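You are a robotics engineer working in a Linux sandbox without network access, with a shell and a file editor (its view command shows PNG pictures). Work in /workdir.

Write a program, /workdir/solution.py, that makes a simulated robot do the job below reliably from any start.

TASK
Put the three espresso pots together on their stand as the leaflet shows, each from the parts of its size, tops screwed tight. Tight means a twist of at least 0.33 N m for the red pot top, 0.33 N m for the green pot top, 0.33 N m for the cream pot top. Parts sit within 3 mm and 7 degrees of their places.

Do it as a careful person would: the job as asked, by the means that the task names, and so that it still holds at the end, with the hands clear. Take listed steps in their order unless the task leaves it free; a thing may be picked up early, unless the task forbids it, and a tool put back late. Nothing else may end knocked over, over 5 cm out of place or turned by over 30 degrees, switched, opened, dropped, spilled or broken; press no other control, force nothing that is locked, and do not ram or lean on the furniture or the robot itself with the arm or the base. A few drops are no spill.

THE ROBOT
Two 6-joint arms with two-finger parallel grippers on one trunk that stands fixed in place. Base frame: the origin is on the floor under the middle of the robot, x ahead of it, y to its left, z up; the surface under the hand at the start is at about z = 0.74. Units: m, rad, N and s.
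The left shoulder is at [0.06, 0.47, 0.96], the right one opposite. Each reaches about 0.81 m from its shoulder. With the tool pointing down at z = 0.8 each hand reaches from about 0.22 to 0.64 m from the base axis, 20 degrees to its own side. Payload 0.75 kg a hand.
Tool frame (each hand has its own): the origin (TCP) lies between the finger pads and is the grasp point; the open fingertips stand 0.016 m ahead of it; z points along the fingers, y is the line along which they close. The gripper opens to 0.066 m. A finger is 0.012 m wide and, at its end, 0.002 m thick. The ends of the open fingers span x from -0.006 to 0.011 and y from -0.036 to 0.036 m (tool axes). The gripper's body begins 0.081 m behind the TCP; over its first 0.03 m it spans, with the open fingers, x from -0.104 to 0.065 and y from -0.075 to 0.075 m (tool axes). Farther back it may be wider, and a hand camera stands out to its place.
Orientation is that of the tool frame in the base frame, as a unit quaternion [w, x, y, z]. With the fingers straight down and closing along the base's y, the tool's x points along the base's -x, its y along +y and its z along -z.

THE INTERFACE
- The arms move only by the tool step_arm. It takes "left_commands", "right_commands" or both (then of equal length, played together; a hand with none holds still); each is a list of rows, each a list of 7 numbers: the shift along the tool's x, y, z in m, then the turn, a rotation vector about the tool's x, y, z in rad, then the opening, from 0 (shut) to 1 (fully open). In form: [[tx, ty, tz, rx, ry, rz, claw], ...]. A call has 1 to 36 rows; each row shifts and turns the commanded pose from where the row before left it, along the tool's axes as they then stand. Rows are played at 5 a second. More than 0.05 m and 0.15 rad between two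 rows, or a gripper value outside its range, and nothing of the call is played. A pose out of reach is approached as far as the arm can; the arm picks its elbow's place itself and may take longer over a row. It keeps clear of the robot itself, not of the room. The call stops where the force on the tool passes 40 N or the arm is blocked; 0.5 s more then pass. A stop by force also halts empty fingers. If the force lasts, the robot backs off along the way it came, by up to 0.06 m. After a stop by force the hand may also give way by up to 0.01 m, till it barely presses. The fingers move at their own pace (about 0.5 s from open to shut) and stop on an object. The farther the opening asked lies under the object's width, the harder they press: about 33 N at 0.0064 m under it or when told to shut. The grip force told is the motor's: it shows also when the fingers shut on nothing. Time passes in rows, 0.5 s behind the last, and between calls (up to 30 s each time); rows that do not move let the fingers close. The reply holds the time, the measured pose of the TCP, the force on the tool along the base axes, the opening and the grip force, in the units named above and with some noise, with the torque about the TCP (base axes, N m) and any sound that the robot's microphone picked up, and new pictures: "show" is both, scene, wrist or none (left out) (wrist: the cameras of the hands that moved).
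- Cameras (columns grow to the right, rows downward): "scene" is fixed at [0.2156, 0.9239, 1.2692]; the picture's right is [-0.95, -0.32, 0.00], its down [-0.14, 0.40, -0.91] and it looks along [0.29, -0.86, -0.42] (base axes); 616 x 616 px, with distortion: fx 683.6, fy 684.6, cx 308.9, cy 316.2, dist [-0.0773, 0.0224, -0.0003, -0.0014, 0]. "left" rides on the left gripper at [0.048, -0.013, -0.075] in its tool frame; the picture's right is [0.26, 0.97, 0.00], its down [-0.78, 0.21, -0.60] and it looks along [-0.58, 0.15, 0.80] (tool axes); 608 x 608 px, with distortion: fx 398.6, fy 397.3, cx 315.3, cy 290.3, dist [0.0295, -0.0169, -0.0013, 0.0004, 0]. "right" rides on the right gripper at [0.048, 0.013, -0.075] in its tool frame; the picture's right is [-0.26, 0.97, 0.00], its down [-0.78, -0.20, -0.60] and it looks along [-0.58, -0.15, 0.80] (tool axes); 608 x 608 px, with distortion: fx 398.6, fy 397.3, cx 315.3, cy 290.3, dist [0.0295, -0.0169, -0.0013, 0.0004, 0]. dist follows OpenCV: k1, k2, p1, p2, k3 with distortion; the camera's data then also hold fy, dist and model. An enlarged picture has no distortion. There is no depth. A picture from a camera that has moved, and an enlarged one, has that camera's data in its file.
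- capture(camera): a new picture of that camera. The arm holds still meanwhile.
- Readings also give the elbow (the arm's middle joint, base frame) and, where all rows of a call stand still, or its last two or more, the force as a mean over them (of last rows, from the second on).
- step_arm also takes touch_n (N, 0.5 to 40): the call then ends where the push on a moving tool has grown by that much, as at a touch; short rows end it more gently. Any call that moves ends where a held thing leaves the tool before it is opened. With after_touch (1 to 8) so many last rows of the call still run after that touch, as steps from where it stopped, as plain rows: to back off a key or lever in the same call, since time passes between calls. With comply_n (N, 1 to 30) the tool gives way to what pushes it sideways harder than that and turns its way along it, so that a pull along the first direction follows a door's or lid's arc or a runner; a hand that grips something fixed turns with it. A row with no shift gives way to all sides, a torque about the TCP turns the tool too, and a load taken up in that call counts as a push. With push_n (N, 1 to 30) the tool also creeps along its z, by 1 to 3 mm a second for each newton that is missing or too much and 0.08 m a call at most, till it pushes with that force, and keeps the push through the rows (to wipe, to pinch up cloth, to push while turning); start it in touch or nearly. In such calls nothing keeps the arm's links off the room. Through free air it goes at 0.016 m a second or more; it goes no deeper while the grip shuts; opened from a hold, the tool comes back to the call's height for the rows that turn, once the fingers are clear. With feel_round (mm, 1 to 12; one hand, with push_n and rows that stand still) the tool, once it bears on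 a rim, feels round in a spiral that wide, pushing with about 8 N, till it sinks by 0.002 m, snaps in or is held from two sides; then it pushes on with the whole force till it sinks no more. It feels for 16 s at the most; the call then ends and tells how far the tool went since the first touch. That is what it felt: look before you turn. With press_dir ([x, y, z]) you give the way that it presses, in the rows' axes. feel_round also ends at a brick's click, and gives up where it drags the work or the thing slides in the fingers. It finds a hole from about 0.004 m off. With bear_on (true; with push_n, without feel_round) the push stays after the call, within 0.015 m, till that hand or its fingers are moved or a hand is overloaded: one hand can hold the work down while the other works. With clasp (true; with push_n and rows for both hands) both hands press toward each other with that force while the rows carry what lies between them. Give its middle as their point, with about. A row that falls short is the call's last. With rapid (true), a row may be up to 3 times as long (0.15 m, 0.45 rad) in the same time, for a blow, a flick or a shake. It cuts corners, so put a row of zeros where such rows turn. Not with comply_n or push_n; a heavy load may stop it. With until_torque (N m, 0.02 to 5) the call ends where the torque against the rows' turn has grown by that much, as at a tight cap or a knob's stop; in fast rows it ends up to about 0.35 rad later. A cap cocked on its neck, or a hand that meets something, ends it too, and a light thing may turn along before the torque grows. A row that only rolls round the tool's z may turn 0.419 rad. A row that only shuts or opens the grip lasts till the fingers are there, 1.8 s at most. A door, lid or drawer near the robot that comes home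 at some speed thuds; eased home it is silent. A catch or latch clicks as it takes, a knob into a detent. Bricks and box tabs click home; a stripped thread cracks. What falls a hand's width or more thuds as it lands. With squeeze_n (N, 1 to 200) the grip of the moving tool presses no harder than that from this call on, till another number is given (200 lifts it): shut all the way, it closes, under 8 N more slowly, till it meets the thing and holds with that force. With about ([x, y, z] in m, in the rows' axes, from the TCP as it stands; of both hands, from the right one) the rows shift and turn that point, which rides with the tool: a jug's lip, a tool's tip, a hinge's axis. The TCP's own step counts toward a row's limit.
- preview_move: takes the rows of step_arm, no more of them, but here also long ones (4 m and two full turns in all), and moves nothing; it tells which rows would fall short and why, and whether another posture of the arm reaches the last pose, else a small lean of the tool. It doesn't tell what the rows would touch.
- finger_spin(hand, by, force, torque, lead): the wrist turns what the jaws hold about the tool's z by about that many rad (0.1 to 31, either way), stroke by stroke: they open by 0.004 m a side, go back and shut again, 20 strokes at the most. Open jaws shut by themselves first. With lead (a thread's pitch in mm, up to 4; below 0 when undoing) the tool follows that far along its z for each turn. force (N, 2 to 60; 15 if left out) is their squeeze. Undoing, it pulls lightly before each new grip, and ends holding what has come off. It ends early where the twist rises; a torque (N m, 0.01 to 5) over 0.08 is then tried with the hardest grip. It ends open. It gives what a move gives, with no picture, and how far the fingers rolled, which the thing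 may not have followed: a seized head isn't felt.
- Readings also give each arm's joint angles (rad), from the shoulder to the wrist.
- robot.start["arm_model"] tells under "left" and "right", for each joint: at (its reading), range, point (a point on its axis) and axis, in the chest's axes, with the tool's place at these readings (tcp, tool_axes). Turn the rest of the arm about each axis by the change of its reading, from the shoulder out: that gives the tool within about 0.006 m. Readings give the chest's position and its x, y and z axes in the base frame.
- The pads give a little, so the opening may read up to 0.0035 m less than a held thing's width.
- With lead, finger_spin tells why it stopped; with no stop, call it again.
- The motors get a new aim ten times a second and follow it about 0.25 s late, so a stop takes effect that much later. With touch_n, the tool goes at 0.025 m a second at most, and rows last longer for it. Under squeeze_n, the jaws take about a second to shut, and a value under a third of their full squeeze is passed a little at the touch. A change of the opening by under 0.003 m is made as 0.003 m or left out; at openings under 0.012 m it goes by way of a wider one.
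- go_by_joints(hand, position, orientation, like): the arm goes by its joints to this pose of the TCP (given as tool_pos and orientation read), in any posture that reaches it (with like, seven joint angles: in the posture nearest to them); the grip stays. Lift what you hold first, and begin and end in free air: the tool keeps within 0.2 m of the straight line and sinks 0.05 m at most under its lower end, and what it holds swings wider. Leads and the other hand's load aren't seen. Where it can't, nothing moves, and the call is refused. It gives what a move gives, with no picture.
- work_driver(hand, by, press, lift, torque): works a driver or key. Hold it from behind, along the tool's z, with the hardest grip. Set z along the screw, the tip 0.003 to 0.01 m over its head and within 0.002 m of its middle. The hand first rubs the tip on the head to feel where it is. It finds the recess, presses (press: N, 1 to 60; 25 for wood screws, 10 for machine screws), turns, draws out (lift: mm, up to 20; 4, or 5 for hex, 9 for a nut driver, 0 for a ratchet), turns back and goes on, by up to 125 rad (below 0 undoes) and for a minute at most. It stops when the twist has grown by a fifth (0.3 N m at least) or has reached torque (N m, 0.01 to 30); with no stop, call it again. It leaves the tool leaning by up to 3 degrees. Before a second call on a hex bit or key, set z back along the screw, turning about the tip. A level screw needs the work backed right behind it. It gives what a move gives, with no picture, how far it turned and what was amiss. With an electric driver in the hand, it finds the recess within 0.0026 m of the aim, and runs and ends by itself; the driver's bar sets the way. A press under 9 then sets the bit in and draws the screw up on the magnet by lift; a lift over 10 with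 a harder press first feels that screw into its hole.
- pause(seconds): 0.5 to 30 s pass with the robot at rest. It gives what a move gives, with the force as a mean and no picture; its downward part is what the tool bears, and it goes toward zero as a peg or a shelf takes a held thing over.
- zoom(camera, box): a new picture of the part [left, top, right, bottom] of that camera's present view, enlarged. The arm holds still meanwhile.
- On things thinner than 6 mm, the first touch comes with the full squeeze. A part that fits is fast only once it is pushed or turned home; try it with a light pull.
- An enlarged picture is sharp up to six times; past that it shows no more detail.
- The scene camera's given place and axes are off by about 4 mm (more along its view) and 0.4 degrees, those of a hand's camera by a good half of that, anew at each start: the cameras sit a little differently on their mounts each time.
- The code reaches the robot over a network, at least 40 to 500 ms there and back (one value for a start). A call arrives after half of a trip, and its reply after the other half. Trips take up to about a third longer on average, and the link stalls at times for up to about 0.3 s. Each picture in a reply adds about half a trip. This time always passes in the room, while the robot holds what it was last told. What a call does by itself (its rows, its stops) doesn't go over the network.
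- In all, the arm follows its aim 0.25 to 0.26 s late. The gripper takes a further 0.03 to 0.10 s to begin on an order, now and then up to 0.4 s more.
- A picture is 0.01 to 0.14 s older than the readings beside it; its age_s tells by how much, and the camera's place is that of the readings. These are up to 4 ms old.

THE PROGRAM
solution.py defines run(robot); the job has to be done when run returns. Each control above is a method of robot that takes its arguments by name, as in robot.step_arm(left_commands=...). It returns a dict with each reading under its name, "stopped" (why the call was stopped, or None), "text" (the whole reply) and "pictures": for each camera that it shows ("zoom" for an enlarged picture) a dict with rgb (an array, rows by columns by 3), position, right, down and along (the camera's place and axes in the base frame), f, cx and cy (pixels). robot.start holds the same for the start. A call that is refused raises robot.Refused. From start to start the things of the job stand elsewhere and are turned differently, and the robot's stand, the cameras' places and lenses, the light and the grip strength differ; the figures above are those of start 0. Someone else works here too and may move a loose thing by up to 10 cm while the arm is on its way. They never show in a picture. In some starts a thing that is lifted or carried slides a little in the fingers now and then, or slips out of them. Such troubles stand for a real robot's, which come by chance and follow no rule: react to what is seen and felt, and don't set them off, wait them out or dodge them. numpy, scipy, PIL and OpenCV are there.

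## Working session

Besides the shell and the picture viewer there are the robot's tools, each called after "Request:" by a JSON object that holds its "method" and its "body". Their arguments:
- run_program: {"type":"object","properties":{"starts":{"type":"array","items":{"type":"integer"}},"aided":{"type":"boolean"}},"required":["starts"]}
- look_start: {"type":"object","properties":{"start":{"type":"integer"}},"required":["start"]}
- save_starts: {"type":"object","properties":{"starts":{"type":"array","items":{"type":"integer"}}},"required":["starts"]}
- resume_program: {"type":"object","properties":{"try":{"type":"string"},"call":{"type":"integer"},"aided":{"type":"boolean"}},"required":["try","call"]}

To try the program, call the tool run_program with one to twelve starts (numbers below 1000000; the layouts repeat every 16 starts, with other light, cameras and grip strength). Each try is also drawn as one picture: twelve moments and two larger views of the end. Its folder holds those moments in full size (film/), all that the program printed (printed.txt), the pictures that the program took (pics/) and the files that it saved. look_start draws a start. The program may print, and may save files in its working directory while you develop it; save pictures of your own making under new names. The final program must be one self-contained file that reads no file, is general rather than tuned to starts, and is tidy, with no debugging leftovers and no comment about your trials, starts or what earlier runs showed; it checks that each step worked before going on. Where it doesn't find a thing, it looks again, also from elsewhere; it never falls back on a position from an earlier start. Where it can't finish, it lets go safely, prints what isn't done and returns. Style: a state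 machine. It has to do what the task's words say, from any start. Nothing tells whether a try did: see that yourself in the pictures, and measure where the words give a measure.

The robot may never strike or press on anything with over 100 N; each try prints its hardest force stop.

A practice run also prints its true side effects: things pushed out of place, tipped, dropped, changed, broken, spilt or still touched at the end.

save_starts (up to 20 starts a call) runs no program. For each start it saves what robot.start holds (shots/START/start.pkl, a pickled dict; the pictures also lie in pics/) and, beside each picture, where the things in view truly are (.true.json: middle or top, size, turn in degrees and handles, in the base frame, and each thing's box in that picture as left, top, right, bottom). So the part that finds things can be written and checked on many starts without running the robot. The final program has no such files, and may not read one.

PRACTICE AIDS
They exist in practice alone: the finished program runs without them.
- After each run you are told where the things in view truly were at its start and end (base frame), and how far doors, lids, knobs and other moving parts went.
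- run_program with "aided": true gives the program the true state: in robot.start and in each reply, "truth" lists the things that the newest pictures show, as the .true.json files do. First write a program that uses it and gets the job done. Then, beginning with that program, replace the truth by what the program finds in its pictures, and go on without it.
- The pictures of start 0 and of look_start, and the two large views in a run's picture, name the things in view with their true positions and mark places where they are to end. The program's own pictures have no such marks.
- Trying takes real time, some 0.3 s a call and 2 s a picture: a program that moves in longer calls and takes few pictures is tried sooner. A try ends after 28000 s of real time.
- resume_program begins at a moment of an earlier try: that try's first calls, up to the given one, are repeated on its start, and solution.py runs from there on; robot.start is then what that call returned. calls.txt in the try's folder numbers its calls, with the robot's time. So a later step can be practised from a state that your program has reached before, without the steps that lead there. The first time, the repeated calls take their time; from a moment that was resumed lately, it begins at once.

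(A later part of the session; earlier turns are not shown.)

```bash
cd /workdir; ls; wc -l src/*; cat src/10_base.py src/20_arm.py
```

```text
__pycache__
both.sh
build.sh
cal2.py
cal3.pkl
cal3.py
dev.py
devlib.py
dv.py
e1.py
e2.py
e_top.py
exp.py
expl.py
fing.py
fitstand.py
fs2.py
hy.py
kin.py
lag.pkl
lag0.py
lag1.py
lag2.py
leans.py
lib.py
m0.py
mock.py
mont.py
pics
quant.py
runs
shots
shp.py
side.py
solution.py
src
st.py
st2.py
stand0.pkl
stand1.pkl
start0
stiff.py
sv.py
t_cov.py
t_cup.py
t_find.py
t_g.py
t_leaf.py
t_ly.py
t_plan.py
t_rank.py
t_ring.py
t_show.py
t_stand.py
t_top.py
t_ver.py
t_ver2.py
t_wall.py
t_why.py
tp.pkl
tp.py
tp2.py
tq.py
truth.py
v
vis.py
zs.py
   84 src/10_base.py
  220 src/20_arm.py
  177 src/30_vision.py
  120 src/40_shapes.py
  183 src/42_parts.py
  207 src/45_search.py
  101 src/50_hand.py
  124 src/60_plan.py
 1216 total
import itertools
from collections import namedtuple

import cv2
import numpy as np
from scipy import fft, special
from scipy.spatial.transform import Rotation

MM = 0.001
DEG = np.pi / 180
X, Y, Z = 0, 1, 2
TABLE = 0.74
BOARD = TABLE + 8 * MM


class Trouble(Exception):
    """A step did not have the outcome that it should have."""


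# ---------------------------------------------------------------- geometry

def turn(axis, angle):
    """Pose (4 x 4) turned about a coordinate axis; an array of angles gives an array of poses."""
    angle = np.asarray(angle, float)
    pose = np.zeros(angle.shape + (4, 4)) + np.eye(4)
    i, j = (axis + 1) % 3, (axis + 2) % 3
    pose[..., i, i] = pose[..., j, j] = np.cos(angle)
    pose[..., j, i] = np.sin(angle)
    pose[..., i, j] = -np.sin(angle)
    return pose


def shift(x=0.0, y=0.0, z=0.0):
    pose = np.eye(4)
    pose[:3, 3] = x, y, z
    return pose


def nudged(pose, step):
    """The pose shifted by step[:3] and turned about its own origin by step[3:], in the outer axes."""
    result = pose.copy()
    result[:3, 3] += step[:3]
    result[:3, :3] = cv2.Rodrigues(np.array(step[3:6], float))[0] @ pose[:3, :3]
    return result


def between(first, second):
    """The step that nudges the first pose into the second."""
    twist = Rotation.from_matrix(second[:3, :3] @ first[:3, :3].T).as_rotvec()
    return np.r_[second[:3, 3] - first[:3, 3], twist]


def inverse(pose):
    return np.linalg.inv(pose)


def apply(pose, points):
    return np.asarray(points) @ np.swapaxes(pose[..., :3, :3], -1, -2) + (
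        pose[..., None, :3, 3] if pose.ndim > 2 else pose[:3, 3])


def length(vectors):
    return np.linalg.norm(vectors, axis=-1)


def unit(vectors):
    return vectors / (length(vectors)[..., None] + 1e-12)


def wrapped(angle, period=2 * np.pi):
    return (angle + period / 2) % period - period / 2


def tilt_of(pose):
    return np.arccos(np.clip(pose[2, 2], -1, 1))


def yaw_of(pose):
    return np.arctan2(pose[1, 0] - pose[0, 1], pose[0, 0] + pose[1, 1])


def tool_down(heading, lean=0.0):
    """Tool pose with the fingers down, leant toward the heading and closing across it."""
    return turn(Z, heading) @ turn(Y, np.pi - lean)


# ---------------------------------------------------------------- the arms

UPPER_ARM, FOREARM, HAND, ELBOW_BEND = 0.3059, 0.3001, 0.1998, 0.196
FULL_OPENING = 66 * MM
REAL_JOINTS = [0, 1, 3, 4, 5, 6]
JOINT_RANGE = np.array([[-3.0, -1.7, 0.5, -2.95, 0.25, -3.0], [3.0, 1.17, 3.0, 2.95, 2.14, 3.0]])
LAG = np.array([[-2, 0, -7, -1, -5, -2], [2, 6, 1, 1, -1, 2]]) * 1e-3
SHOULDER_LAG_PER_LEVER = np.array([-0.09, -0.025])
STEP_DOUBT = np.array([1.2, 1.5, 2.5, 2, 2.5, 3]) * 1e-3
REVERSAL_DOUBT = np.array([1.6, 9, 4, 2.2, 3.2, 3.5]) * 1e-3


class Arm:
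    """Kinematics of one arm, and moves that allow for the sag and friction of its soft joints.

    Joint vectors are as the motors read them. Poses are true ones: they include the joint
    offsets, the flex and the base's misplacement that the calibration has found.
    """

    def __init__(self, robot, side):
        self.robot, self.side = robot, side
        self.mirror = -1 if side == "left" else 1
        self.signs = np.array([self.mirror, 1, 1, self.mirror, 1, self.mirror])
        start = robot.start
        self.shoulder = np.add(start["arm_model"][side]["point"][1], start["chest position"])
        self.offsets, self.flex, self.base = np.zeros(6), np.zeros(6), np.eye(4)
        self.trim = np.zeros(6)
        self.rising = np.ones(6, bool)
        self.claw = 1.0
        self.read(start)
        self.aim = self.q.copy()
        tool = self.frames(self.q)[5]
        self.mount = inverse(tool) @ camera_pose(start["pictures"][side])

    def frames(self, q):
        """The frame of each joint; the last is the tool's."""
        q = np.asarray(q)
        waist = shift(*self.shoulder) @ turn(Z, q[..., 0])
        upper = waist @ turn(Y, q[..., 1] + ELBOW_BEND)
        fore = upper @ shift(z=UPPER_ARM) @ turn(Y, q[..., 2] - ELBOW_BEND)
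        roll = fore @ shift(z=FOREARM) @ turn(Z, q[..., 3])
        wrist = roll @ turn(Y, q[..., 4])
        return waist, upper, fore, roll, wrist, wrist @ shift(z=HAND) @ turn(Z, q[..., 5])

    def jacobian(self, q, point=(0, 0, 0)):
        """Motion of a point of the tool, and the tool's turn, per radian of each joint."""
        frames = self.frames(q)
        tip = (frames[5] @ shift(*point))[..., :3, 3]
        axes = np.stack([f[..., :3, k] for f, k in zip(frames, (Z, Y, Y, Z, Y, Z))], -2)
        levers = tip[..., None, :] - np.stack([f[..., :3, 3] for f in frames], -2)
        return np.swapaxes(np.concatenate([np.cross(axes, levers), axes], -1), -1, -2)

    def levers(self, q):
        return -self.jacobian(q)[..., 2, :]

    def pose(self, q=None):
        q = self.q if q is None else q
        return self.base @ self.frames(q + self.offsets + self.flex * self.levers(q))[5]

    def solve(self, pose):
        """Joint angles of an ideal arm for a tool pose; NaN where it is out of reach."""
        wrist = pose[..., :3, 3] - HAND * pose[..., :3, 2] - self.shoulder
        waist = np.arctan2(wrist[..., 1], wrist[..., 0])
        out, up = np.hypot(wrist[..., 0], wrist[..., 1]), wrist[..., 2]
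        cosine = (out ** 2 + up ** 2 - UPPER_ARM ** 2 - FOREARM ** 2) / (2 * UPPER_ARM * FOREARM)
        bend = np.arccos(np.where(np.abs(cosine) < 1, cosine, np.nan))
        upper = np.arctan2(out, up) - np.arctan2(FOREARM * np.sin(bend), UPPER_ARM + FOREARM * np.cos(bend))
        m = turn(Y, -upper - bend) @ turn(Z, -waist) @ pose
        return np.stack([waist, upper - ELBOW_BEND, bend + ELBOW_BEND,
                         np.arctan2(m[..., 1, 2], m[..., 0, 2]), np.arccos(np.clip(m[..., 2, 2], -1, 1)),
                         np.arctan2(m[..., 2, 1], -m[..., 2, 0])], -1)

    def joints(self, pose):
        """The readings at which the tool truly has this pose."""
        q = self.solve(inverse(self.base) @ pose) - self.offsets
        return q - self.flex * self.levers(q)

    def margin(self, q):
        """How far joint vectors stay within the usable range; negative if they do not."""
        return np.nan_to_num(np.minimum(q - JOINT_RANGE[0], JOINT_RANGE[1] - q).min(-1), nan=-1.0)

    def read(self, reply):
        """Takes in the readings of a reply; the finely given TCP refines the coarse joint angles."""
        q = np.array(reply[self.side + "_joint angles"])[REAL_JOINTS] * self.signs
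        slope = self.jacobian(q)[:3]
        miss = reply[self.side + "_tool_pos"] - self.frames(q)[5][:3, 3]
        self.q = q + slope.T @ np.linalg.solve(slope @ slope.T + 0.03 * np.eye(3), miss)
        self.opening = reply[self.side + "_opening"]
        self.reply = reply
        return reply

    def lag(self, q, rising):
        """How far the command has to lead the joints while each of them rises or falls."""
        lag = np.where(rising, LAG[1], LAG[0])
        lag[1] += SHOULDER_LAG_PER_LEVER[int(rising[1])] * self.levers(q)[1]
        return lag

    def rows(self, aims, claw):
        """Rows for step_arm that take the commanded pose through these joint vectors."""
        rows = []
        poses = self.frames(np.vstack([self.aim, aims]))[5]
        for last, pose in zip(poses, poses[1:]):
            step = between(last, pose)
            count = int(max(length(step[:3]) / 0.049, length(step[3:]) / 0.148)) + 1
            for k in range(count):
                axes = nudged(last, step * k / count)[:3, :3]
                rows.append([*(step[:3] @ axes / count), *(step[3:] @ axes / count), claw])
        self.aim = np.array(aims[-1])
        return np.array(rows).tolist()

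    def send(self, aims, **options):
        rows = self.rows(aims, self.claw)
        for first in range(0, len(rows), 36):
            command = {self.side + "_commands": rows[first:first + 36]}
            reply = self.read(self.robot.step_arm(**command, **options))
            if reply["stopped"]:
                self.aim, self.trim, self.rising[1] = self.q.copy(), np.zeros(6), True
                raise Trouble(f"the {self.side} arm was stopped: {reply['stopped']}")
        return reply

    def synchronise(self):
        """Makes the commanded pose known again by sending the arm to where it already is."""
        self.aim = self.q + self.lag(self.q, np.array([1, 0, 0, 1, 0, 1], bool)) * 0.7
        pose = self.frames(self.aim)[5]
        x, y, z, w = Rotation.from_matrix(pose[:3, :3]).as_quat()
        self.read(self.robot.go_by_joints(hand=self.side, position=pose[:3, 3].tolist(), orientation=[w, x, y, z],
                                          like=self.reply[self.side + "_joint angles"]))

    def paced(self, path, speed):
        """One joint vector a row along the path, with a gentle start and end."""
        poses = self.frames(path)[5]
        turned = length(np.diff(poses[:, :3, :3], axis=0).reshape(-1, 9)) / np.sqrt(2)
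        cost = np.max([length(np.diff(poses[:, :3, 3], axis=0)) / 0.04, turned / 0.125,
                       np.abs(np.diff(path, axis=0)).max(1) / 0.2], axis=0) / speed
        cost = np.r_[0, np.cumsum(cost + 1e-9)]
        count = int(np.ceil(cost[-1] + 1.4))
        steps = np.minimum(np.minimum(np.arange(count), np.arange(count)[::-1]) + 1.0, 2.5)
        moments = np.cumsum(steps) / steps.sum() * cost[-1]
        return np.stack([np.interp(moments, cost, column) for column in path.T], 1)

    def follow(self, path, speed=1.0, rest=0, free=True):
        """Moves along a path of joint vectors. In free air, the lag that is left trims the next move."""
        if self.margin(path[1:]).min() < -0.04:
            raise Trouble(f"a pose is out of the {self.side} arm's reach")
        points = self.paced(path, speed)
        aims = []
        for step, q in zip(np.diff(np.vstack([path[0], points]), axis=0), points):
            self.rising = np.where(np.abs(step) > 3e-4, step > 0, self.rising)
            self.trim = self.trim * np.exp(-np.abs(step).max() / 0.2)
            aims.append(q + self.lag(q, self.rising) + self.trim)
        self.send(aims + aims[-1:] * rest)
        if free:
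            self.learn_trim()

    def learn_trim(self):
        self.trim = np.clip(self.aim - self.q - self.lag(self.q, self.rising), -0.025, 0.025)

    def straight(self, *poses):
        """Joint path along straight lines from the present pose through the poses."""
        corners = [self.pose(), *poses]
        return self.joints(np.array([corners[0]] + [
            nudged(a, between(a, b) * share) for a, b in zip(corners, corners[1:]) for share in np.linspace(0.1, 1, 10)]))

    def glide(self, *poses, **options):
        self.follow(self.straight(*poses), **options)

    def miss(self, pose, point):
        """The step that takes a point of the tool to where this pose has it."""
        return between(self.pose() @ shift(*point), pose @ shift(*point))

    def inch(self, step, point, scale):
        """A small step of a point of the tool, by the joints that are the least likely to stick or jump."""
        slope, wanted = self.jacobian(self.q, point) / scale[:, None], step / scale
        best, least = np.zeros(6), np.inf
        for chosen in map(np.array, itertools.product((False, True), repeat=6)):
            if chosen.any():
                change = np.zeros(6)
                change[chosen] = np.linalg.lstsq(slope[:, chosen], wanted, rcond=None)[0]
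                doubt = np.where((change > 0) == self.rising, STEP_DOUBT, REVERSAL_DOUBT) + 0.1 * np.abs(change)
                cost = np.sum((wanted - slope @ change) ** 2) + 0.5 * np.sum((doubt * length(slope.T))[chosen] ** 2)
                if cost < least:
                    best, least = change, cost
        rising = np.where(best != 0, best > 0, self.rising)
        aim = self.aim + best + self.lag(self.q, rising) - self.lag(self.q, self.rising)
        self.rising = rising
        self.send([aim])

    def settle(self, pose, point=(0, 0, 0), across=0.4 * MM, along=0.7 * MM, tries=8):
        """Inches through free air until a point of the tool is where this pose has it."""
        scale = np.array([across, across, along, 0.015, 0.015, 0.03])
        for left in range(tries, -1, -1):
            miss = self.miss(pose, point)
            close = max(length(miss[:2]) / across, *np.abs(miss / scale)[2:]) < 1
            if close or not left:
                self.learn_trim()
                return close
            self.inch(miss, point, scale)

    def sink(self, pose, point, press=4 * MM, stride=3 * MM):
        """Lowers a point of the tool straight toward its place until it is held up; returns the height left."""
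        scale = np.array([0.4 * MM, 0.4 * MM, 1 * MM, 0.02, 0.02, 0.04])
        owed = 0.0
        while True:
            miss = self.miss(pose, point)
            if owed > press or miss[Z] > press / 2:
                return -miss[Z]
            self.inch(np.r_[miss[:2], -stride, miss[3:]], point, scale)
            owed = max(0.0, 0.75 * owed + stride - (self.miss(pose, point)[Z] - miss[Z]))

    def grip(self, opening, rest=2, **options):
        self.claw = float(np.clip(opening / FULL_OPENING, 0, 1))
        return self.send([self.aim] * (1 + rest), **options)


def camera_pose(picture):
    pose = shift(*picture["position"])
    pose[:3, :3] = Rotation.from_matrix(np.array([picture[k] for k in ("right", "down", "along")]).T).as_matrix()
    return pose
```

```bash
cd /workdir; cat src/30_vision.py src/40_shapes.py
```

```text
# ---------------------------------------------------------------- pictures and edge fitting

class View:
    """A picture with its camera's pose, and the part of it that the fingers cover."""

    def __init__(self, picture, pose):
        self.rgb, self.pose = picture["rgb"], pose
        self.focal = np.array([picture["f"], picture.get("fy", picture["f"])])
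        self.centre = np.array([picture["cx"], picture["cy"]])
        self.distortion = np.array(picture.get("dist", np.zeros(5)), float)
        self.size = np.array(self.rgb.shape[1::-1])
        self.image, self.blurs = cv2.GaussianBlur(self.rgb.astype(np.float32), (0, 0), 0.8), {}
        self.covered = np.zeros(self.rgb.shape[:2], np.uint8)

    @property
    def eye(self):
        return self.pose[:3, 3]

    def project(self, points):
        local = (np.asarray(points) - self.eye) @ self.pose[:3, :3]
        depth = np.maximum(local[..., 2], 5 * MM)
        x, y = local[..., 0] / depth, local[..., 1] / depth
        k1, k2, p1, p2, k3 = self.distortion
        r2 = np.minimum(x * x + y * y, 2.0)
        gain = 1 + r2 * (k1 + r2 * (k2 + r2 * k3))
        return np.stack([x * gain + 2 * p1 * x * y + p2 * (r2 + 2 * x * x),
                         y * gain + p1 * (r2 + 2 * y * y) + 2 * p2 * x * y], -1) * self.focal + self.centre

    def scale(self, point):
        """Pixels per metre at a point."""
        return self.focal[0] / max((point - self.eye) @ self.pose[:3, 2], 0.02)

    def blurred(self, width):
        level = max(0, round(np.log2(width)))
        if level not in self.blurs:
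            self.blurs[level] = cv2.GaussianBlur(self.rgb, (0, 0), 0.6 * 2 ** level)
        return self.blurs[level]

    def cover(self, hulls):
        for hull in hulls:
            corners = np.clip(self.project(hull), -20000, 20000).astype(np.int32)
            cv2.fillConvexPoly(self.covered, cv2.convexHull(corners), 1)

    def shows(self, pixels):
        inside = np.all((pixels > 3) & (pixels < self.size - 4), axis=-1)
        index = np.clip(pixels, 0, self.size - 1).astype(int)
        return inside & (self.covered[index[..., 1], index[..., 0]] == 0)

    def sample(self, pixels, image=None):
        grid = np.asarray(pixels, np.float32)
        grid = grid if grid.ndim == 3 else grid[None]
        values = cv2.remap(self.image if image is None else image, grid[..., 0], grid[..., 1], cv2.INTER_LINEAR,
                           borderMode=cv2.BORDER_REPLICATE).astype(np.float32)
        return values if np.ndim(pixels) == 3 else values[0]

    def find_edges(self, pixels, normals, signed, reach):
        """Offset along each normal to the likeliest edge within reach, and its strength."""
        steps = np.arange(-reach - 1.5, reach + 1.51, 0.5)
        line = pixels[:, None] + normals[:, None] * steps[:, None]
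        side = normals[:, None, ::-1] * [1.5, -1.5]
        profile = sum(self.sample(line + k * side) for k in (-1, 0, 1)) / 3
        change = profile[:, 2:] - profile[:, :-2]
        slope = np.where(signed[:, None], change.mean(2), length(change) / np.sqrt(3))
        middle, steps = slope[:, 1:-1], steps[2:-2]
        peak = (middle >= slope[:, :-2]) & (middle > slope[:, 2:]) & (middle > 1.0)
        merit = np.where(peak, np.abs(middle) ** 0.7 * np.exp(-0.5 * (1.3 * steps / reach) ** 2), 0)
        row, best = np.arange(len(pixels)), merit.argmax(1)
        a, b, c = (slope[row, best + k] for k in range(3))
        return steps[best] + 0.25 * (a - c) / np.minimum(a - 2 * b + c, -1e-6), np.where(merit.max(1) > 0, b, 0)


def hidden(points, eye, hiders):
    found = np.zeros(len(points), bool)
    for hider in hiders:
        back = inverse(hider.pose)
        found |= hider.shape.hides(apply(back, points), apply(back, eye), 1 * MM)
    return found


class Outline:
    """The edges of a shape that one view should show, as points with normals in the picture.

    A shape lists an edge point as nine numbers: its place, its tangent, and the direction
    of the brighter side (zero if that may be either).
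    """

    def __init__(self, shape, pose, view, hiders=()):
        edges = shape.edges(apply(inverse(pose), view.eye))
        points = apply(pose, edges[:, :3])
        keep = view.shows(view.project(points))
        keep[keep] = ~hidden(points[keep], view.eye, hiders)
        self.view, self.local = view, edges[keep, :3]
        self.pixels = view.project(points[keep])
        along, bright = (view.project(apply(pose, self.local + 1e-4 * edges[keep, k:k + 3])) - self.pixels
                         for k in (3, 6))
        self.normals = unit(along)[:, ::-1] * [1, -1]
        self.normals[(bright * self.normals).sum(1) < 0] *= -1
        self.signed = edges[keep, 6:].any(1)
        self.offsets, self.strengths = np.zeros((2, len(self.local)))

    def search(self, reach):
        if len(self.local):
            self.offsets, self.strengths = self.view.find_edges(self.pixels, self.normals, self.signed, reach)
        return self

    def misses(self, pose):
        """Distances in pixels from the edges found to the shape at this pose."""
        return ((self.view.project(apply(pose, self.local)) - self.pixels) * self.normals).sum(1) - self.offsets


def slid(shape, pose, views, reach, hiders=(), axes=np.eye(3)):
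    """The pose slid along the first two axes to where the views show the shape's edges best, and that merit."""
    step = max(0.5 * MM, reach / 16, 1 / max(view.scale(pose[:3, 3]) for view in views))
    grid = np.array(list(itertools.product(np.arange(-reach, reach + step / 2, step), repeat=2)))
    merit, count = np.zeros(len(grid)), 10
    for view in views:
        outline = Outline(shape, pose, view, hiders)
        if len(outline.local):
            points, width = apply(pose, outline.local), max(1.0, step * view.scale(pose[:3, 3]))
            slope = np.stack([view.project(points + MM * axes[:, k]) - outline.pixels for k in (X, Y)], 1) / MM
            pixels, across = outline.pixels[:, None] + grid @ slope, outline.normals[:, None] * width
            change = view.sample(pixels + across, view.blurred(width)) - view.sample(pixels - across, view.blurred(width))
            strength = np.where(outline.signed[:, None], change.mean(2), 0.8 * length(change) / np.sqrt(3))
            merit += np.tanh(strength / 25).sum(0)
            count += len(points)
    best = np.argmax(merit * (1 - 0.1 * (length(grid) / reach) ** 2))
    return shift(*(axes[:, :2] @ grid[best])) @ pose, merit[best] / count


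class Fit:
    """Pose of a shape that best matches the edges in some views, held near a prior by its spread.

    The spread gives standard deviations of a step (shift, turn) in the given axes.
    """

    def __init__(self, shape, prior, spread, views, reaches, hiders=(), start=None, axes=np.eye(3)):
        self.pose = prior if start is None else start
        stiffness = np.kron(np.eye(2), axes.T) / np.array(spread)[:, None]
        for reach in reaches:
            pixels = [max(1.5, reach * view.scale(self.pose[:3, 3])) for view in views]
            self.outlines = [Outline(shape, self.pose, v, hiders).search(p) for v, p in zip(views, pixels)]
            counts = [len(outline.local) for outline in self.outlines]
            soft = np.repeat(np.maximum(np.array(pixels) / 5, 0.5), counts)
            strengths = np.concatenate([outline.strengths for outline in self.outlines])
            trust = np.clip(strengths / 8, 0, 1) * 0.1 / soft ** 2
            slope = np.stack([self.misses(nudged(self.pose, step)) for step in np.eye(6) * 1e-6], 1)
            slope = (slope - self.misses(self.pose)[:, None]) / 1e-6
            for width in (4, 2, 1, 1):
                misses = self.misses(self.pose)
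                weights = trust / (1 + (misses / soft / width) ** 2) ** 1.5
                self.information = slope.T @ (slope * weights[:, None])
                pull = slope.T @ (weights * misses) + stiffness.T @ stiffness @ between(prior, self.pose)
                self.pose = nudged(self.pose, -np.linalg.solve(self.information + stiffness.T @ stiffness, pull))
        self.count = len(strengths)
        hits = np.clip(strengths / 5, 0, 1) * np.exp(-0.5 * (self.misses(self.pose) / (1.6 * soft)) ** 2)
        self.support = hits.sum() / (self.count + 10)

    def misses(self, pose):
        return np.concatenate([outline.misses(pose) for outline in self.outlines])


def line_edge(start, end, bright=(0, 0, 0), count=20):
    start, end = np.array(start, float), np.array(end, float)
    shares = (np.arange(count)[:, None] + 0.5) / count
    return np.hstack([start + shares * (end - start), np.tile([*unit(end - start), *bright], (count, 1))])


def ring_edge(radius, height, outward=0, upward=0, sides=0, count=60):
    """A level circle or polygon; the brighter side lies so far outward and upward of it."""
    angle = (np.arange(count) + 0.5) * 2 * np.pi / count
    facing = angle - wrapped(angle - np.pi / sides, 2 * np.pi / sides) if sides else angle
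    radius = radius * np.cos(np.pi / sides) / np.cos(angle - facing) if sides else radius
    cos, sin, one = np.cos(facing), np.sin(facing), np.ones(count)
    return np.stack([radius * np.cos(angle), radius * np.sin(angle), height * one, -sin, cos, 0 * one,
                     outward * cos, outward * sin, upward * one], 1)


# ---------------------------------------------------------------- shapes

class Fingers:
    """Both fingers at an opening, in the tool frame. Lengths of one finger are in mm from its inner face."""

    TIP = np.array([3.0, 0, 16]) * MM
    BLADE = [(-1.8, 0, 16), (7.8, 0, 16), (7.8, 2.2, 16), (-1.8, 2.2, 16),
             (-19, 4.7, -32), (-19, 23, -32), (22, 4.7, -32), (18, 23, -32)]
    KNUCKLE = [(x, y, z) for y in (4.7, 25) for x, z in ((-19, -32), (24, -32), (33, -42), (33, -56), (20, -70), (-27, -58))]

    def __init__(self, opening):
        self.opening = opening

    def both(self, points):
        points = np.array(points) * MM + [0, self.opening / 2, 0]
        return points, points * [1, -1, 1]

    def hulls(self, margin=0.7 * MM):
        return [hull + margin * np.sign(hull - hull.mean(0)) for hull in self.both(self.BLADE) + self.both(self.KNUCKLE)]

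    def points(self):
        blade = np.linspace(self.BLADE[:4], np.array(self.BLADE)[[4, 6, 7, 5]], 5).reshape(-1, 3)
        return np.vstack(self.both(np.vstack([blade, self.KNUCKLE])))

    def edges(self, eye):
        corners = self.both([(4.7, 0, 16), (-0.7, 0, 16), (-2.6, 0.2, 13.7), (-18.3, 4.56, -30),
                             (8.42, 2.95, 14), (13.25, 13.42, -10)])
        return np.vstack([edge for side, c in zip((1, -1), corners) for edge in (
            line_edge(c[0], c[1], (0, -side, 1), 10), line_edge(c[2], c[3], (-1, -side, 0), 30),
            line_edge(c[4], c[5], (0, side, 1), 30))])


class Stand:
    """The board with its three ring seats; the origin lies under its middle."""

    HALF = np.array([125, 108.5]) * MM
    DECK, RING_TOP, RING_WALL, BEVEL = 12 * MM, 18 * MM, 4.5 * MM, 0.75 * MM
    SEATS = np.array([(-72.0, -55.25), (68.27, -53.25), (0.17, 55.13)]) * MM
    SPOTS = np.array([(-88, 70), (88, 70), (-3, -78)]) * MM
    OUTER = np.array([37.6, 41.6, 45.6]) * MM

    def edges(self, eye):
        found = []
        for seat, outer in zip(self.SEATS, self.OUTER):
            for radius, facing in ((outer, 1), (outer - self.RING_WALL, -1)):
                for height, upward in ((self.RING_TOP - self.BEVEL, 1), (self.DECK + self.BEVEL, -1)):
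                    ring = ring_edge(radius, height, upward=upward)
                    outward = unit(ring[:, :2])
                    ring[:, :2] += seat
                    found.append(ring[facing * (outward * unit(eye - ring[:, :3])[:, :2]).sum(1) > 0.15])
        corners = np.array([(1, 1), (-1, 1), (-1, -1), (1, -1)]) * (self.HALF - 0.6 * MM)
        for a, b in zip(corners, np.roll(corners, -1, 0)):
            outward = unit(a + b)
            if outward @ (eye[:2] - a) < 0:
                found.append(line_edge([*a, self.DECK], [*b, self.DECK], [*outward, 0], 40))
        return np.vstack(found)


class Leaflet:
    """The leaning card; the origin lies under the middle of its lower edge."""

    FACE = shift(z=4 * MM) @ turn(Y, 30 * DEG)
    HALF_WIDTH, HEIGHT = 211 * MM, 300 * MM
    CORNERS = apply(FACE, np.array([(0, 1, 1), (0, 1, 0), (0, -1, 0), (0, -1, 1)]) * [0, HALF_WIDTH, HEIGHT])

    def edges(self, eye):
        return np.vstack([line_edge(a, b, count=40) for a, b in zip(self.CORNERS, self.CORNERS[1:])])


class Lathe:
    """A part that is round or ten-sided about its z axis, with the origin under its middle.

    All is given in mm. slices: (height, inner radius, outer radius) from bottom to top;
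    faceted: the heights between which it is ten-sided; rims: (radius, height, outward, upward)
    as for ring_edge; flanks: (radius, height, radius, height, outward) of walls seen in outline;
    ribs: (radius, height, radius, height) of the edges between the ten sides.
    """

    def __init__(self, slices, rims, flanks=(), faceted=(0, 0), ribs=()):
        self.slices, self.faceted = np.array(slices) * MM, np.array(faceted) * MM
        self.rims, self.flanks = rims, flanks
        self.height, self.radius = self.slices[-1, 0], self.slices[:, 2].max()
        self.levels = np.unique(np.r_[self.slices[:, 0], np.arange(0, self.height, 4 * MM)])
        corners = turn(Z, np.arange(10) * np.pi / 5)[:, :3, :3] * MM
        self.rings = np.vstack(
            [ring_edge(r * MM, z * MM, outward, upward, 10 * self.is_faceted(z * MM)) for r, z, outward, upward in rims]
            + [line_edge(corner @ [r0, 0, z0], corner @ [r1, 0, z1], count=5) for r0, z0, r1, z1 in ribs for corner in corners])

    def is_faceted(self, height):
        return (height > self.faceted[0]) & (height < self.faceted[1])

    def walls(self, heights):
        return (np.interp(heights, self.slices[:, 0], self.slices[:, k]) for k in (1, 2))

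    def hides(self, points, eye, margin):
        """Which points have this part between them and the eye."""
        rise = (eye[2] - points[:, 2:]) + 1e-9
        share = (self.levels - points[:, 2:]) / rise
        x, y = (points[:, k:k + 1] + share * (eye[k] - points[:, k:k + 1]) for k in (X, Y))
        facet = np.cos(wrapped(np.arctan2(y, x) - np.pi / 10, np.pi / 5)) / np.cos(np.pi / 10)
        radius = np.hypot(x, y) * np.where(self.is_faceted(self.levels), facet, 1)
        inner, outer = self.walls(self.levels)
        passed = (share < 1) & (share * np.abs(rise) > 0.3 * MM)
        outside, within = passed & (radius > outer + margin), passed & (radius < inner - margin)
        starts_outside = np.hypot(points[:, 0], points[:, 1]) > np.mean([*self.walls(points[:, 2])], 0) + margin
        starts_outside &= points[:, 2] < self.height - 4 * MM
        return (passed & ~outside & ~within).any(1) | ((outside.any(1) | starts_outside) & within.any(1))

    def edges(self, eye):
        found = [self.rings]
        bearing, distance = np.arctan2(eye[1], eye[0]), np.hypot(eye[0], eye[1])
        for r0, z0, r1, z1, outward in self.flanks:
            cosine = (r0 * MM + (eye[2] - z0 * MM) * (r1 - r0) / (z1 - z0)) / (distance + 1e-9)
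            for angle in bearing + np.arccos(cosine) * np.array([1, -1]) if abs(cosine) < 1 else ():
                out = np.array([np.cos(angle), np.sin(angle), 0])
                found.append(line_edge((r0 * out + [0, 0, z0]) * MM, (r1 * out + [0, 0, z1]) * MM, outward * out, 10))
        found = np.vstack(found)
        return found[~self.hides(found[:, :3], eye, 0)]
```

```bash
cd /workdir; cat src/42_parts.py src/50_hand.py
```

```text
# ---------------------------------------------------------------- the parts

SIZES = ("small", "medium", "large")
SPINS = np.arange(20) * np.pi / 10

# Colours, as the ranges of log(red / green) and log(blue / green).
METAL = (-0.04, 0.08), (-0.12, 0.04)
RED = (0.6, 5.0), (-0.8, 0.5)
GREEN = (-1.5, -0.25), (-0.6, -0.15)
CREAM = (0.0, 0.26), (-0.45, -0.06)
MINT = (-0.45, -0.04), (-0.3, 0.02)
BROWN = (0.22, 0.45), (-0.7, -0.38)


class Part:
    """A thing on the table. Lengths in the class attributes are in mm.

    LIFTS: the heights over the table at which it may stand. TOPPLED: the tilts, in degrees, at which it may lie.
    LEAST: the support from which a fit counts as a find. PATCH: where its colour is taken, as shares
    of its first rim. SQUEEZE: the grip in N. ENTRY: the height over its place at which it is still free.
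    """

    LIFTS, TOPPLED, LEAST, PATCH, COLOURS = (0, 4, 8, 12), (), 0.4, (0.4, 0.7), (METAL,) * 3
    RESTS_ON, SQUEEZE, ENTRY, PITCHES, AWKWARD, SPINS = None, 10, 8, np.arange(-8, 11) / 10, 1.0, SPINS

    def __init__(self, size):
        self.size, self.name = size, f"{SIZES[size]} {type(self).__name__.lower()}"
        self.pose, self.placed, self.attempts = None, False, 0
        self.shape = self.form(4 * size, 8 * size)
        self.middle = np.array([0, 0, self.shape.height * 0.7])

    def likeness(self, colours, pose):
        """How well some pixels agree with this part's colour, from 0 to 1. Metal on its side mirrors the table."""
        if self.COLOURS[self.size] == METAL and tilt_of(pose) > 45 * DEG:
            return 1.0
        red, green, blue = np.median(colours, 0) + 1
        hue, (low, high) = np.log([red / green, blue / green]), np.transpose(self.COLOURS[self.size])
        return np.exp(-0.5 * (length(hue - np.clip(hue, low, high)) / 0.08) ** 2)

    def patch(self):
        radius, height = self.shape.rims[0][:2]
        return np.vstack([ring_edge(radius * share * MM, height * MM, count=16)[:, :3] for share in self.PATCH])

    def lowest(self, pose):
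        """The height of its lowest point at a pose."""
        return pose[2, 3] + (self.shape.slices[:, 0] * pose[2, 2] - self.shape.slices[:, 2] * np.sin(tilt_of(pose))).min()

    def distance(self, points):
        """How far points are from the cylinder round it."""
        local = apply(inverse(self.pose), points)
        return np.maximum(np.hypot(local[..., X], local[..., Y]) - self.shape.radius,
                          np.abs(local[..., Z] - self.shape.height / 2) - self.shape.height / 2)

    def restings(self):
        """Its poses when it has toppled onto the origin."""
        poses = [turn(Y, tilt * DEG) @ turn(Z, np.pi / 10) for tilt in self.TOPPLED]
        return [shift(*-apply(pose, self.middle)[:2], -self.lowest(pose)) @ pose for pose in poses]

    def clashes(self, pose, other):
        """Whether it would be in the other part's place at this pose."""
        apart = length((apply(pose, self.middle) - apply(other.pose, other.middle))[:2])
        return apart < 0.7 * (self.shape.radius + other.shape.radius) and {type(self), type(other)} != {Cup, Basket}

    def grasps(self, pitch):
        """Sets of like tool poses in the part's frame. The pads touch it at a depth under its top, a bite behind their tips."""
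        pad = Fingers.TIP + [2 * MM * np.sin(2 * pitch), 0, -self.bite]
        return [turn(Z, SPINS) @ shift(z=self.shape.height - self.depth) @ tool_down(0, pitch) @ shift(*-pad)]


class Boiler(Part):
    TOPPLED, SQUEEZE, ENTRY = (101,), 20, 9

    def form(self, wider, taller):
        neck, base, top = 22.65 + wider, 32 + wider, 50 + taller
        self.width, self.depth, self.bite = 2 * neck * MM, 2.5 * MM, 5.5 * MM
        return Lathe([(0, 0, base), (2.5, 0, base), (top - 14.1, neck - 4.4, neck + 1.5), (top - 14, neck - 4.4, neck + 2.4),
                      (top - 10.6, neck - 4.4, neck + 2.4), (top - 10.5, neck - 4.4, neck), (top, neck - 4.4, neck)],
                     [(neck - 4.4, top, 1, 0), (neck, top, 0, 0), (neck + 2.4, top - 10.6, 0, 0), (base, 2.5, 0, 0)],
                     faceted=(-1, top - 14.05), ribs=[(base + 0.05, 2.5, neck + 1.55, top - 14.1)])


class Basket(Part):
    LIFTS, TOPPLED, LEAST, SQUEEZE = (0, 8, 11), (66,), 0.4, 8
    RESTS_ON, PITCHES, AWKWARD = Boiler, np.arange(-18, 19) / 10, 0.7

    def form(self, wider, taller):
        flange, cup, top = 22 + wider, 17 + wider, 46 + taller
        floor, neck = top - 17 - wider / 2, top - 29 - wider * 0.75
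        self.width, self.depth, self.bite = 2 * flange * MM, 4 * MM, 3.3 * MM
        self.level, self.ENTRY = (4.5 - top) * MM, 20 + wider / 2
        return Lathe([(0, 0, 4.5), (neck, 0, 4.5), (floor, 0, cup), (floor + 0.1, cup - 1.2, cup), (top - 4.6, cup - 1.2, cup),
                      (top - 4.5, cup - 1.2, flange), (top - 3.5, cup - 1.2, flange), (top - 3.4, cup - 1.2, cup),
                      (top, cup - 1.2, cup)],
                     [(cup - 1.2, top, 1, 0), (flange, top - 3.5, 0, 0), (cup, floor, 0, 0)],
                     [(4.5, 0, 4.5, neck, 0), (4.5, neck, cup, floor, 0), (cup, floor, cup, top - 5, 0)])


class Gasket(Part):
    LIFTS, LEAST, PATCH = (0, 8, 15), 0.45, (0.91,)
    RESTS_ON, level = Basket, -3.5 * MM

    def form(self, wider, taller):
        outer = 22.5 + wider
        self.width, self.depth = 4.5 * MM, 2.7 * MM
        return Lathe([(0, outer - 4.5, outer), (3.5, outer - 4.5, outer)], [(outer, 3.5, -1, 0), (outer - 4.5, 3.5, 1, 0)])

    def grasps(self, pitch):
        """It is taken by its wall, so that it stays round."""
        wall, height = self.shape.radius - self.width / 2, (0.8 + 3.5 * abs(np.sin(pitch))) * MM
        return [turn(Z, SPINS) @ shift(z=height) @ tool_down(0, pitch) @ shift(y=side * wall) @ shift(*-Fingers.TIP) for side in (1, -1)]


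class Disc(Part):
    LIFTS, LEAST, SQUEEZE = (0, 8, 15), 0.55, 8
    RESTS_ON, level = Basket, -3 * MM

    def form(self, wider, taller):
        outer = 22.5 + wider
        self.width, self.depth, self.bite = 2 * outer * MM, 0.5 * MM, 3.3 * MM
        return Lathe([(0, 0, outer - 7.5), (2.9, 0, outer - 7.5), (3, 0, outer), (4, 0, outer)], [(outer - 0.15, 4, 0, 0)])


class Top(Part):
    """Its frame is turned so that the handle is at the middle of the last side."""

    TOPPLED, COLOURS, SQUEEZE, ENTRY = (86,), (RED, GREEN, CREAM), 200, 13
    RESTS_ON, PITCHES, AWKWARD, HANDLE = Boiler, np.arange(-8, 9) / 10, 2.0, -np.pi / 10

    def form(self, wider, taller):
        rim, waist, collar, top = 31.6 + wider, 25 + wider, 27.2 + wider, 62 + taller
        self.width, self.depth, self.slope = 2.6 * MM, 14 * MM, np.arctan2(rim - waist, top - 16.5)
        self.level, self.span = -3 * MM, (2 * rim - 26) * MM
        return Lathe([(0, 0, collar), (14.5, 0, collar), (16.4, 0, waist), (16.5, waist - 2.6, waist), (top, rim - 2.6, rim)],
                     [(rim, top, 0, 0), (rim - 2.6, top, 1, 0), (collar, 0.3, 0, 0), (waist, 16.7, 0, 0)],
                     faceted=(16, top + 1), ribs=[(waist + 0.05, 17, rim + 0.05, top)])

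    def grasps(self, pitch):
        """It is too wide for the gripper, and is taken by a side that has neither handle nor spout."""
        wall = (self.shape.radius - self.width / 2) * np.cos(np.pi / 10) - self.depth * np.tan(self.slope)
        sides = turn(Z, self.HANDLE + np.array([1, 2, 3, 4, 6, 7, 8, 9]) * np.pi / 5)
        return [sides @ shift(wall, 0, self.shape.height - self.depth) @ turn(Y, self.slope) @ turn(Z, way * np.pi / 2)
                @ shift(x=8 * MM * np.sin(pitch)) @ tool_down(0, pitch) @ shift(*-Fingers.TIP) for way in (1, -1)]

    def distance(self, points):
        handle = apply(self.pose @ turn(Z, self.HANDLE), [self.shape.radius + 12 * MM, 0, self.shape.height - 15 * MM])
        return np.minimum(super().distance(points), length(points - handle) - 20 * MM)

    @staticmethod
    def hub(lean):
        """The point of the tool that stays in the middle of the rim while the spread fingers turn the top."""
        return np.array([2 + 12 * lean, 0, 0]) * MM

    def spread(self, way, shares):
        """The tool poses at these shares (from 1 to -1) of a stroke."""
        rim = shift(*apply(self.pose, [0, 0, self.shape.height]))
        return rim @ tool_down(way.heading + way.half * np.asarray(shares), way.lean) @ shift(*-self.hub(way.lean))


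class Lid(Part):
    LIFTS, LEAST, PATCH, COLOURS, SQUEEZE = (0, 4, 8), 0.45, (0.55, 0.8), (RED, GREEN, CREAM), 20
    RESTS_ON, level, SPINS = Top, -5 * MM, SPINS[::2]

    def form(self, wider, taller):
        rim = 31 + wider
        self.width, self.depth, self.bite = 15 * MM, 4 * MM, 7 * MM
        return Lathe([(0, 0, rim - 4.5), (4.9, 0, rim - 4.5), (5, 0, rim), (8.3, 0, rim), (17, 0, 5.5), (31, 0, 7.6), (33, 0, 4)],
                     [(rim, 8.3, 0, 0), (7.6, 31, 1, 0)], [(5.5, 18, 7.6, 31, 1)], faceted=(4.95, 15))


class Cup(Part):
    """A holder on the tray: no part of a pot, but in the way."""

    LIFTS, LEAST, COLOURS = (8,), 0.5, (BROWN,) * 3

    def form(self, wider, taller):
        outer, top = 19.2 + wider, 27 + taller
        return Lathe([(0, outer - 4, outer), (top, outer - 4, outer)],
                     [(outer - 4, top, 1, 0), (outer, top, 0, 0), (outer, 0.3, 0, 0)], [(outer, 0, outer, top, 0)])


STEPS = Boiler, Basket, Gasket, Disc, Top, Lid


# ---------------------------------------------------------------- an arm with its camera

class Hand(Arm):
    """An arm that looks with its camera."""

    def __init__(self, robot, side):
        super().__init__(robot, side)
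        self.lens = robot.start["pictures"][side]
        self.sightings = []

    def look(self, at=None, radius=None):
        """A new view; enlarged to this radius round a point, if one is given."""
        camera = self.pose() @ self.mount
        if at is None:
            picture = self.robot.capture(camera=self.side)["pictures"][self.side]
        else:
            whole = View(self.lens, camera)
            half = int(np.clip(radius * whole.scale(at), 60, whole.size.min() // 2))
            column, row = np.clip(whole.project(at), half, whole.size - half).astype(int).tolist()
            box = [column - half, row - half, column + half, row + half]
            picture = self.robot.zoom(camera=self.side, box=box)["pictures"]["zoom"]
        return self.view_of(picture)

    def view_of(self, picture):
        view = View(picture, self.pose() @ self.mount)
        view.hand, view.joints = self, self.q.copy()
        view.cover([apply(self.pose(), hull) for hull in Fingers(self.opening).hulls()])
        return view

    def find_mount(self, picture):
        """Corrects the camera's place on the gripper by where it sees the fingers. True if it saw them well."""
        fingers, view = Fingers(self.opening), View(picture, self.mount)
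        start = slid(fingers, np.eye(4), [view], 12 * MM)[0]
        fit = Fit(fingers, np.eye(4), [4 * MM] * 3 + [0.003] * 3, [view],
                  np.array([5, 4, 3, 2, 1, 0.6]) * MM, start=start)
        if fit.support > 0.6:
            self.mount = inverse(fit.pose) @ self.mount
        return fit.support > 0.6

    def facing(self, target, distance, orientation):
        """The tool pose in this orientation that has the target between the fingertips in the picture."""
        eye = self.mount[:3, 3]
        pose = orientation.copy()
        pose[:3, 3] = target - orientation[:3, :3] @ (eye + distance * unit(Fingers.TIP + [6 * MM, 0, 0] - eye))
        return pose

    def heading_to(self, point):
        return np.arctan2(point[1] - self.shoulder[1], point[0] - self.shoulder[0])


class Calibration:
    """The errors of both arms, and the stand's place, from sightings of the stand."""

    OFFSETS = [12, 12, 12, 40, 40, 40]
    FLEX = [10] * 6
    BASE = [10, 5, 2, 3, 3, 1]
    MOUNT = [0.5, 0.3, 0.4, 1.5, 2, 1]
    SPREAD = np.array([OFFSETS, FLEX, BASE, MOUNT]) * 1e-3
    USUAL_FLEX = np.array([0, -5, -8, -6, 4, 0]) * 1e-3

    def __init__(self, hands, stand):
        self.hands, self.stand, self.first = hands, stand, stand
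        self.mounts = [hand.mount for hand in hands]
        self.values = np.zeros(3 + 24 * len(hands))

    def add(self, view, fit):
        """Notes where the stand was relative to the camera, and how sure that is."""
        axes = np.kron(np.eye(2), view.pose[:3, :3])
        doubt = np.linalg.inv(fit.information + np.eye(6)) + np.diag([0.4 * MM] * 3 + [0.0015] * 3) ** 2
        weight = np.linalg.cholesky(np.linalg.inv(axes.T @ doubt @ axes)).T
        view.hand.sightings.append((view.joints, inverse(view.pose) @ fit.pose, weight))

    def adopt(self, values):
        self.values = values
        self.stand = nudged(self.first, np.array([values[0], values[1], 0, 0, 0, values[2] * 4]) * 0.03)
        for hand, mount, own in zip(self.hands, self.mounts, values[3:].reshape(-1, 4, 6) * self.SPREAD):
            hand.offsets, hand.flex = own[0], own[1] + self.USUAL_FLEX
            hand.base = nudged(shift(*hand.shoulder), own[2]) @ shift(*-hand.shoulder)
            hand.mount = nudged(np.eye(4), own[3]) @ mount

    def misses(self, values):
        self.adopt(values)
        found = [values]
        for hand in self.hands:
            if hand.sightings:
                joints, seen, weights = map(np.array, zip(*hand.sightings))
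                expected = inverse(hand.pose(joints) @ hand.mount) @ self.stand
                twist = Rotation.from_matrix(seen[:, :3, :3] @ np.swapaxes(expected[:, :3, :3], 1, 2)).as_rotvec()
                found.append((weights @ np.c_[seen[:, :3, 3] - expected[:, :3, 3], twist][..., None]).ravel())
        return np.concatenate(found)

    def solve(self):
        values = self.values
        for width in (100, 5, 3, 3):
            misses = self.misses(values)
            slope = np.stack([self.misses(values + step) - misses for step in np.eye(len(values)) * 1e-5], 1) / 1e-5
            weights = np.where(np.arange(len(misses)) < len(values), 1, 1 / (1 + (misses / width) ** 2))
            values = values - np.linalg.solve(slope.T @ (slope * weights[:, None]), slope.T @ (weights * misses))
        self.adopt(values)
```

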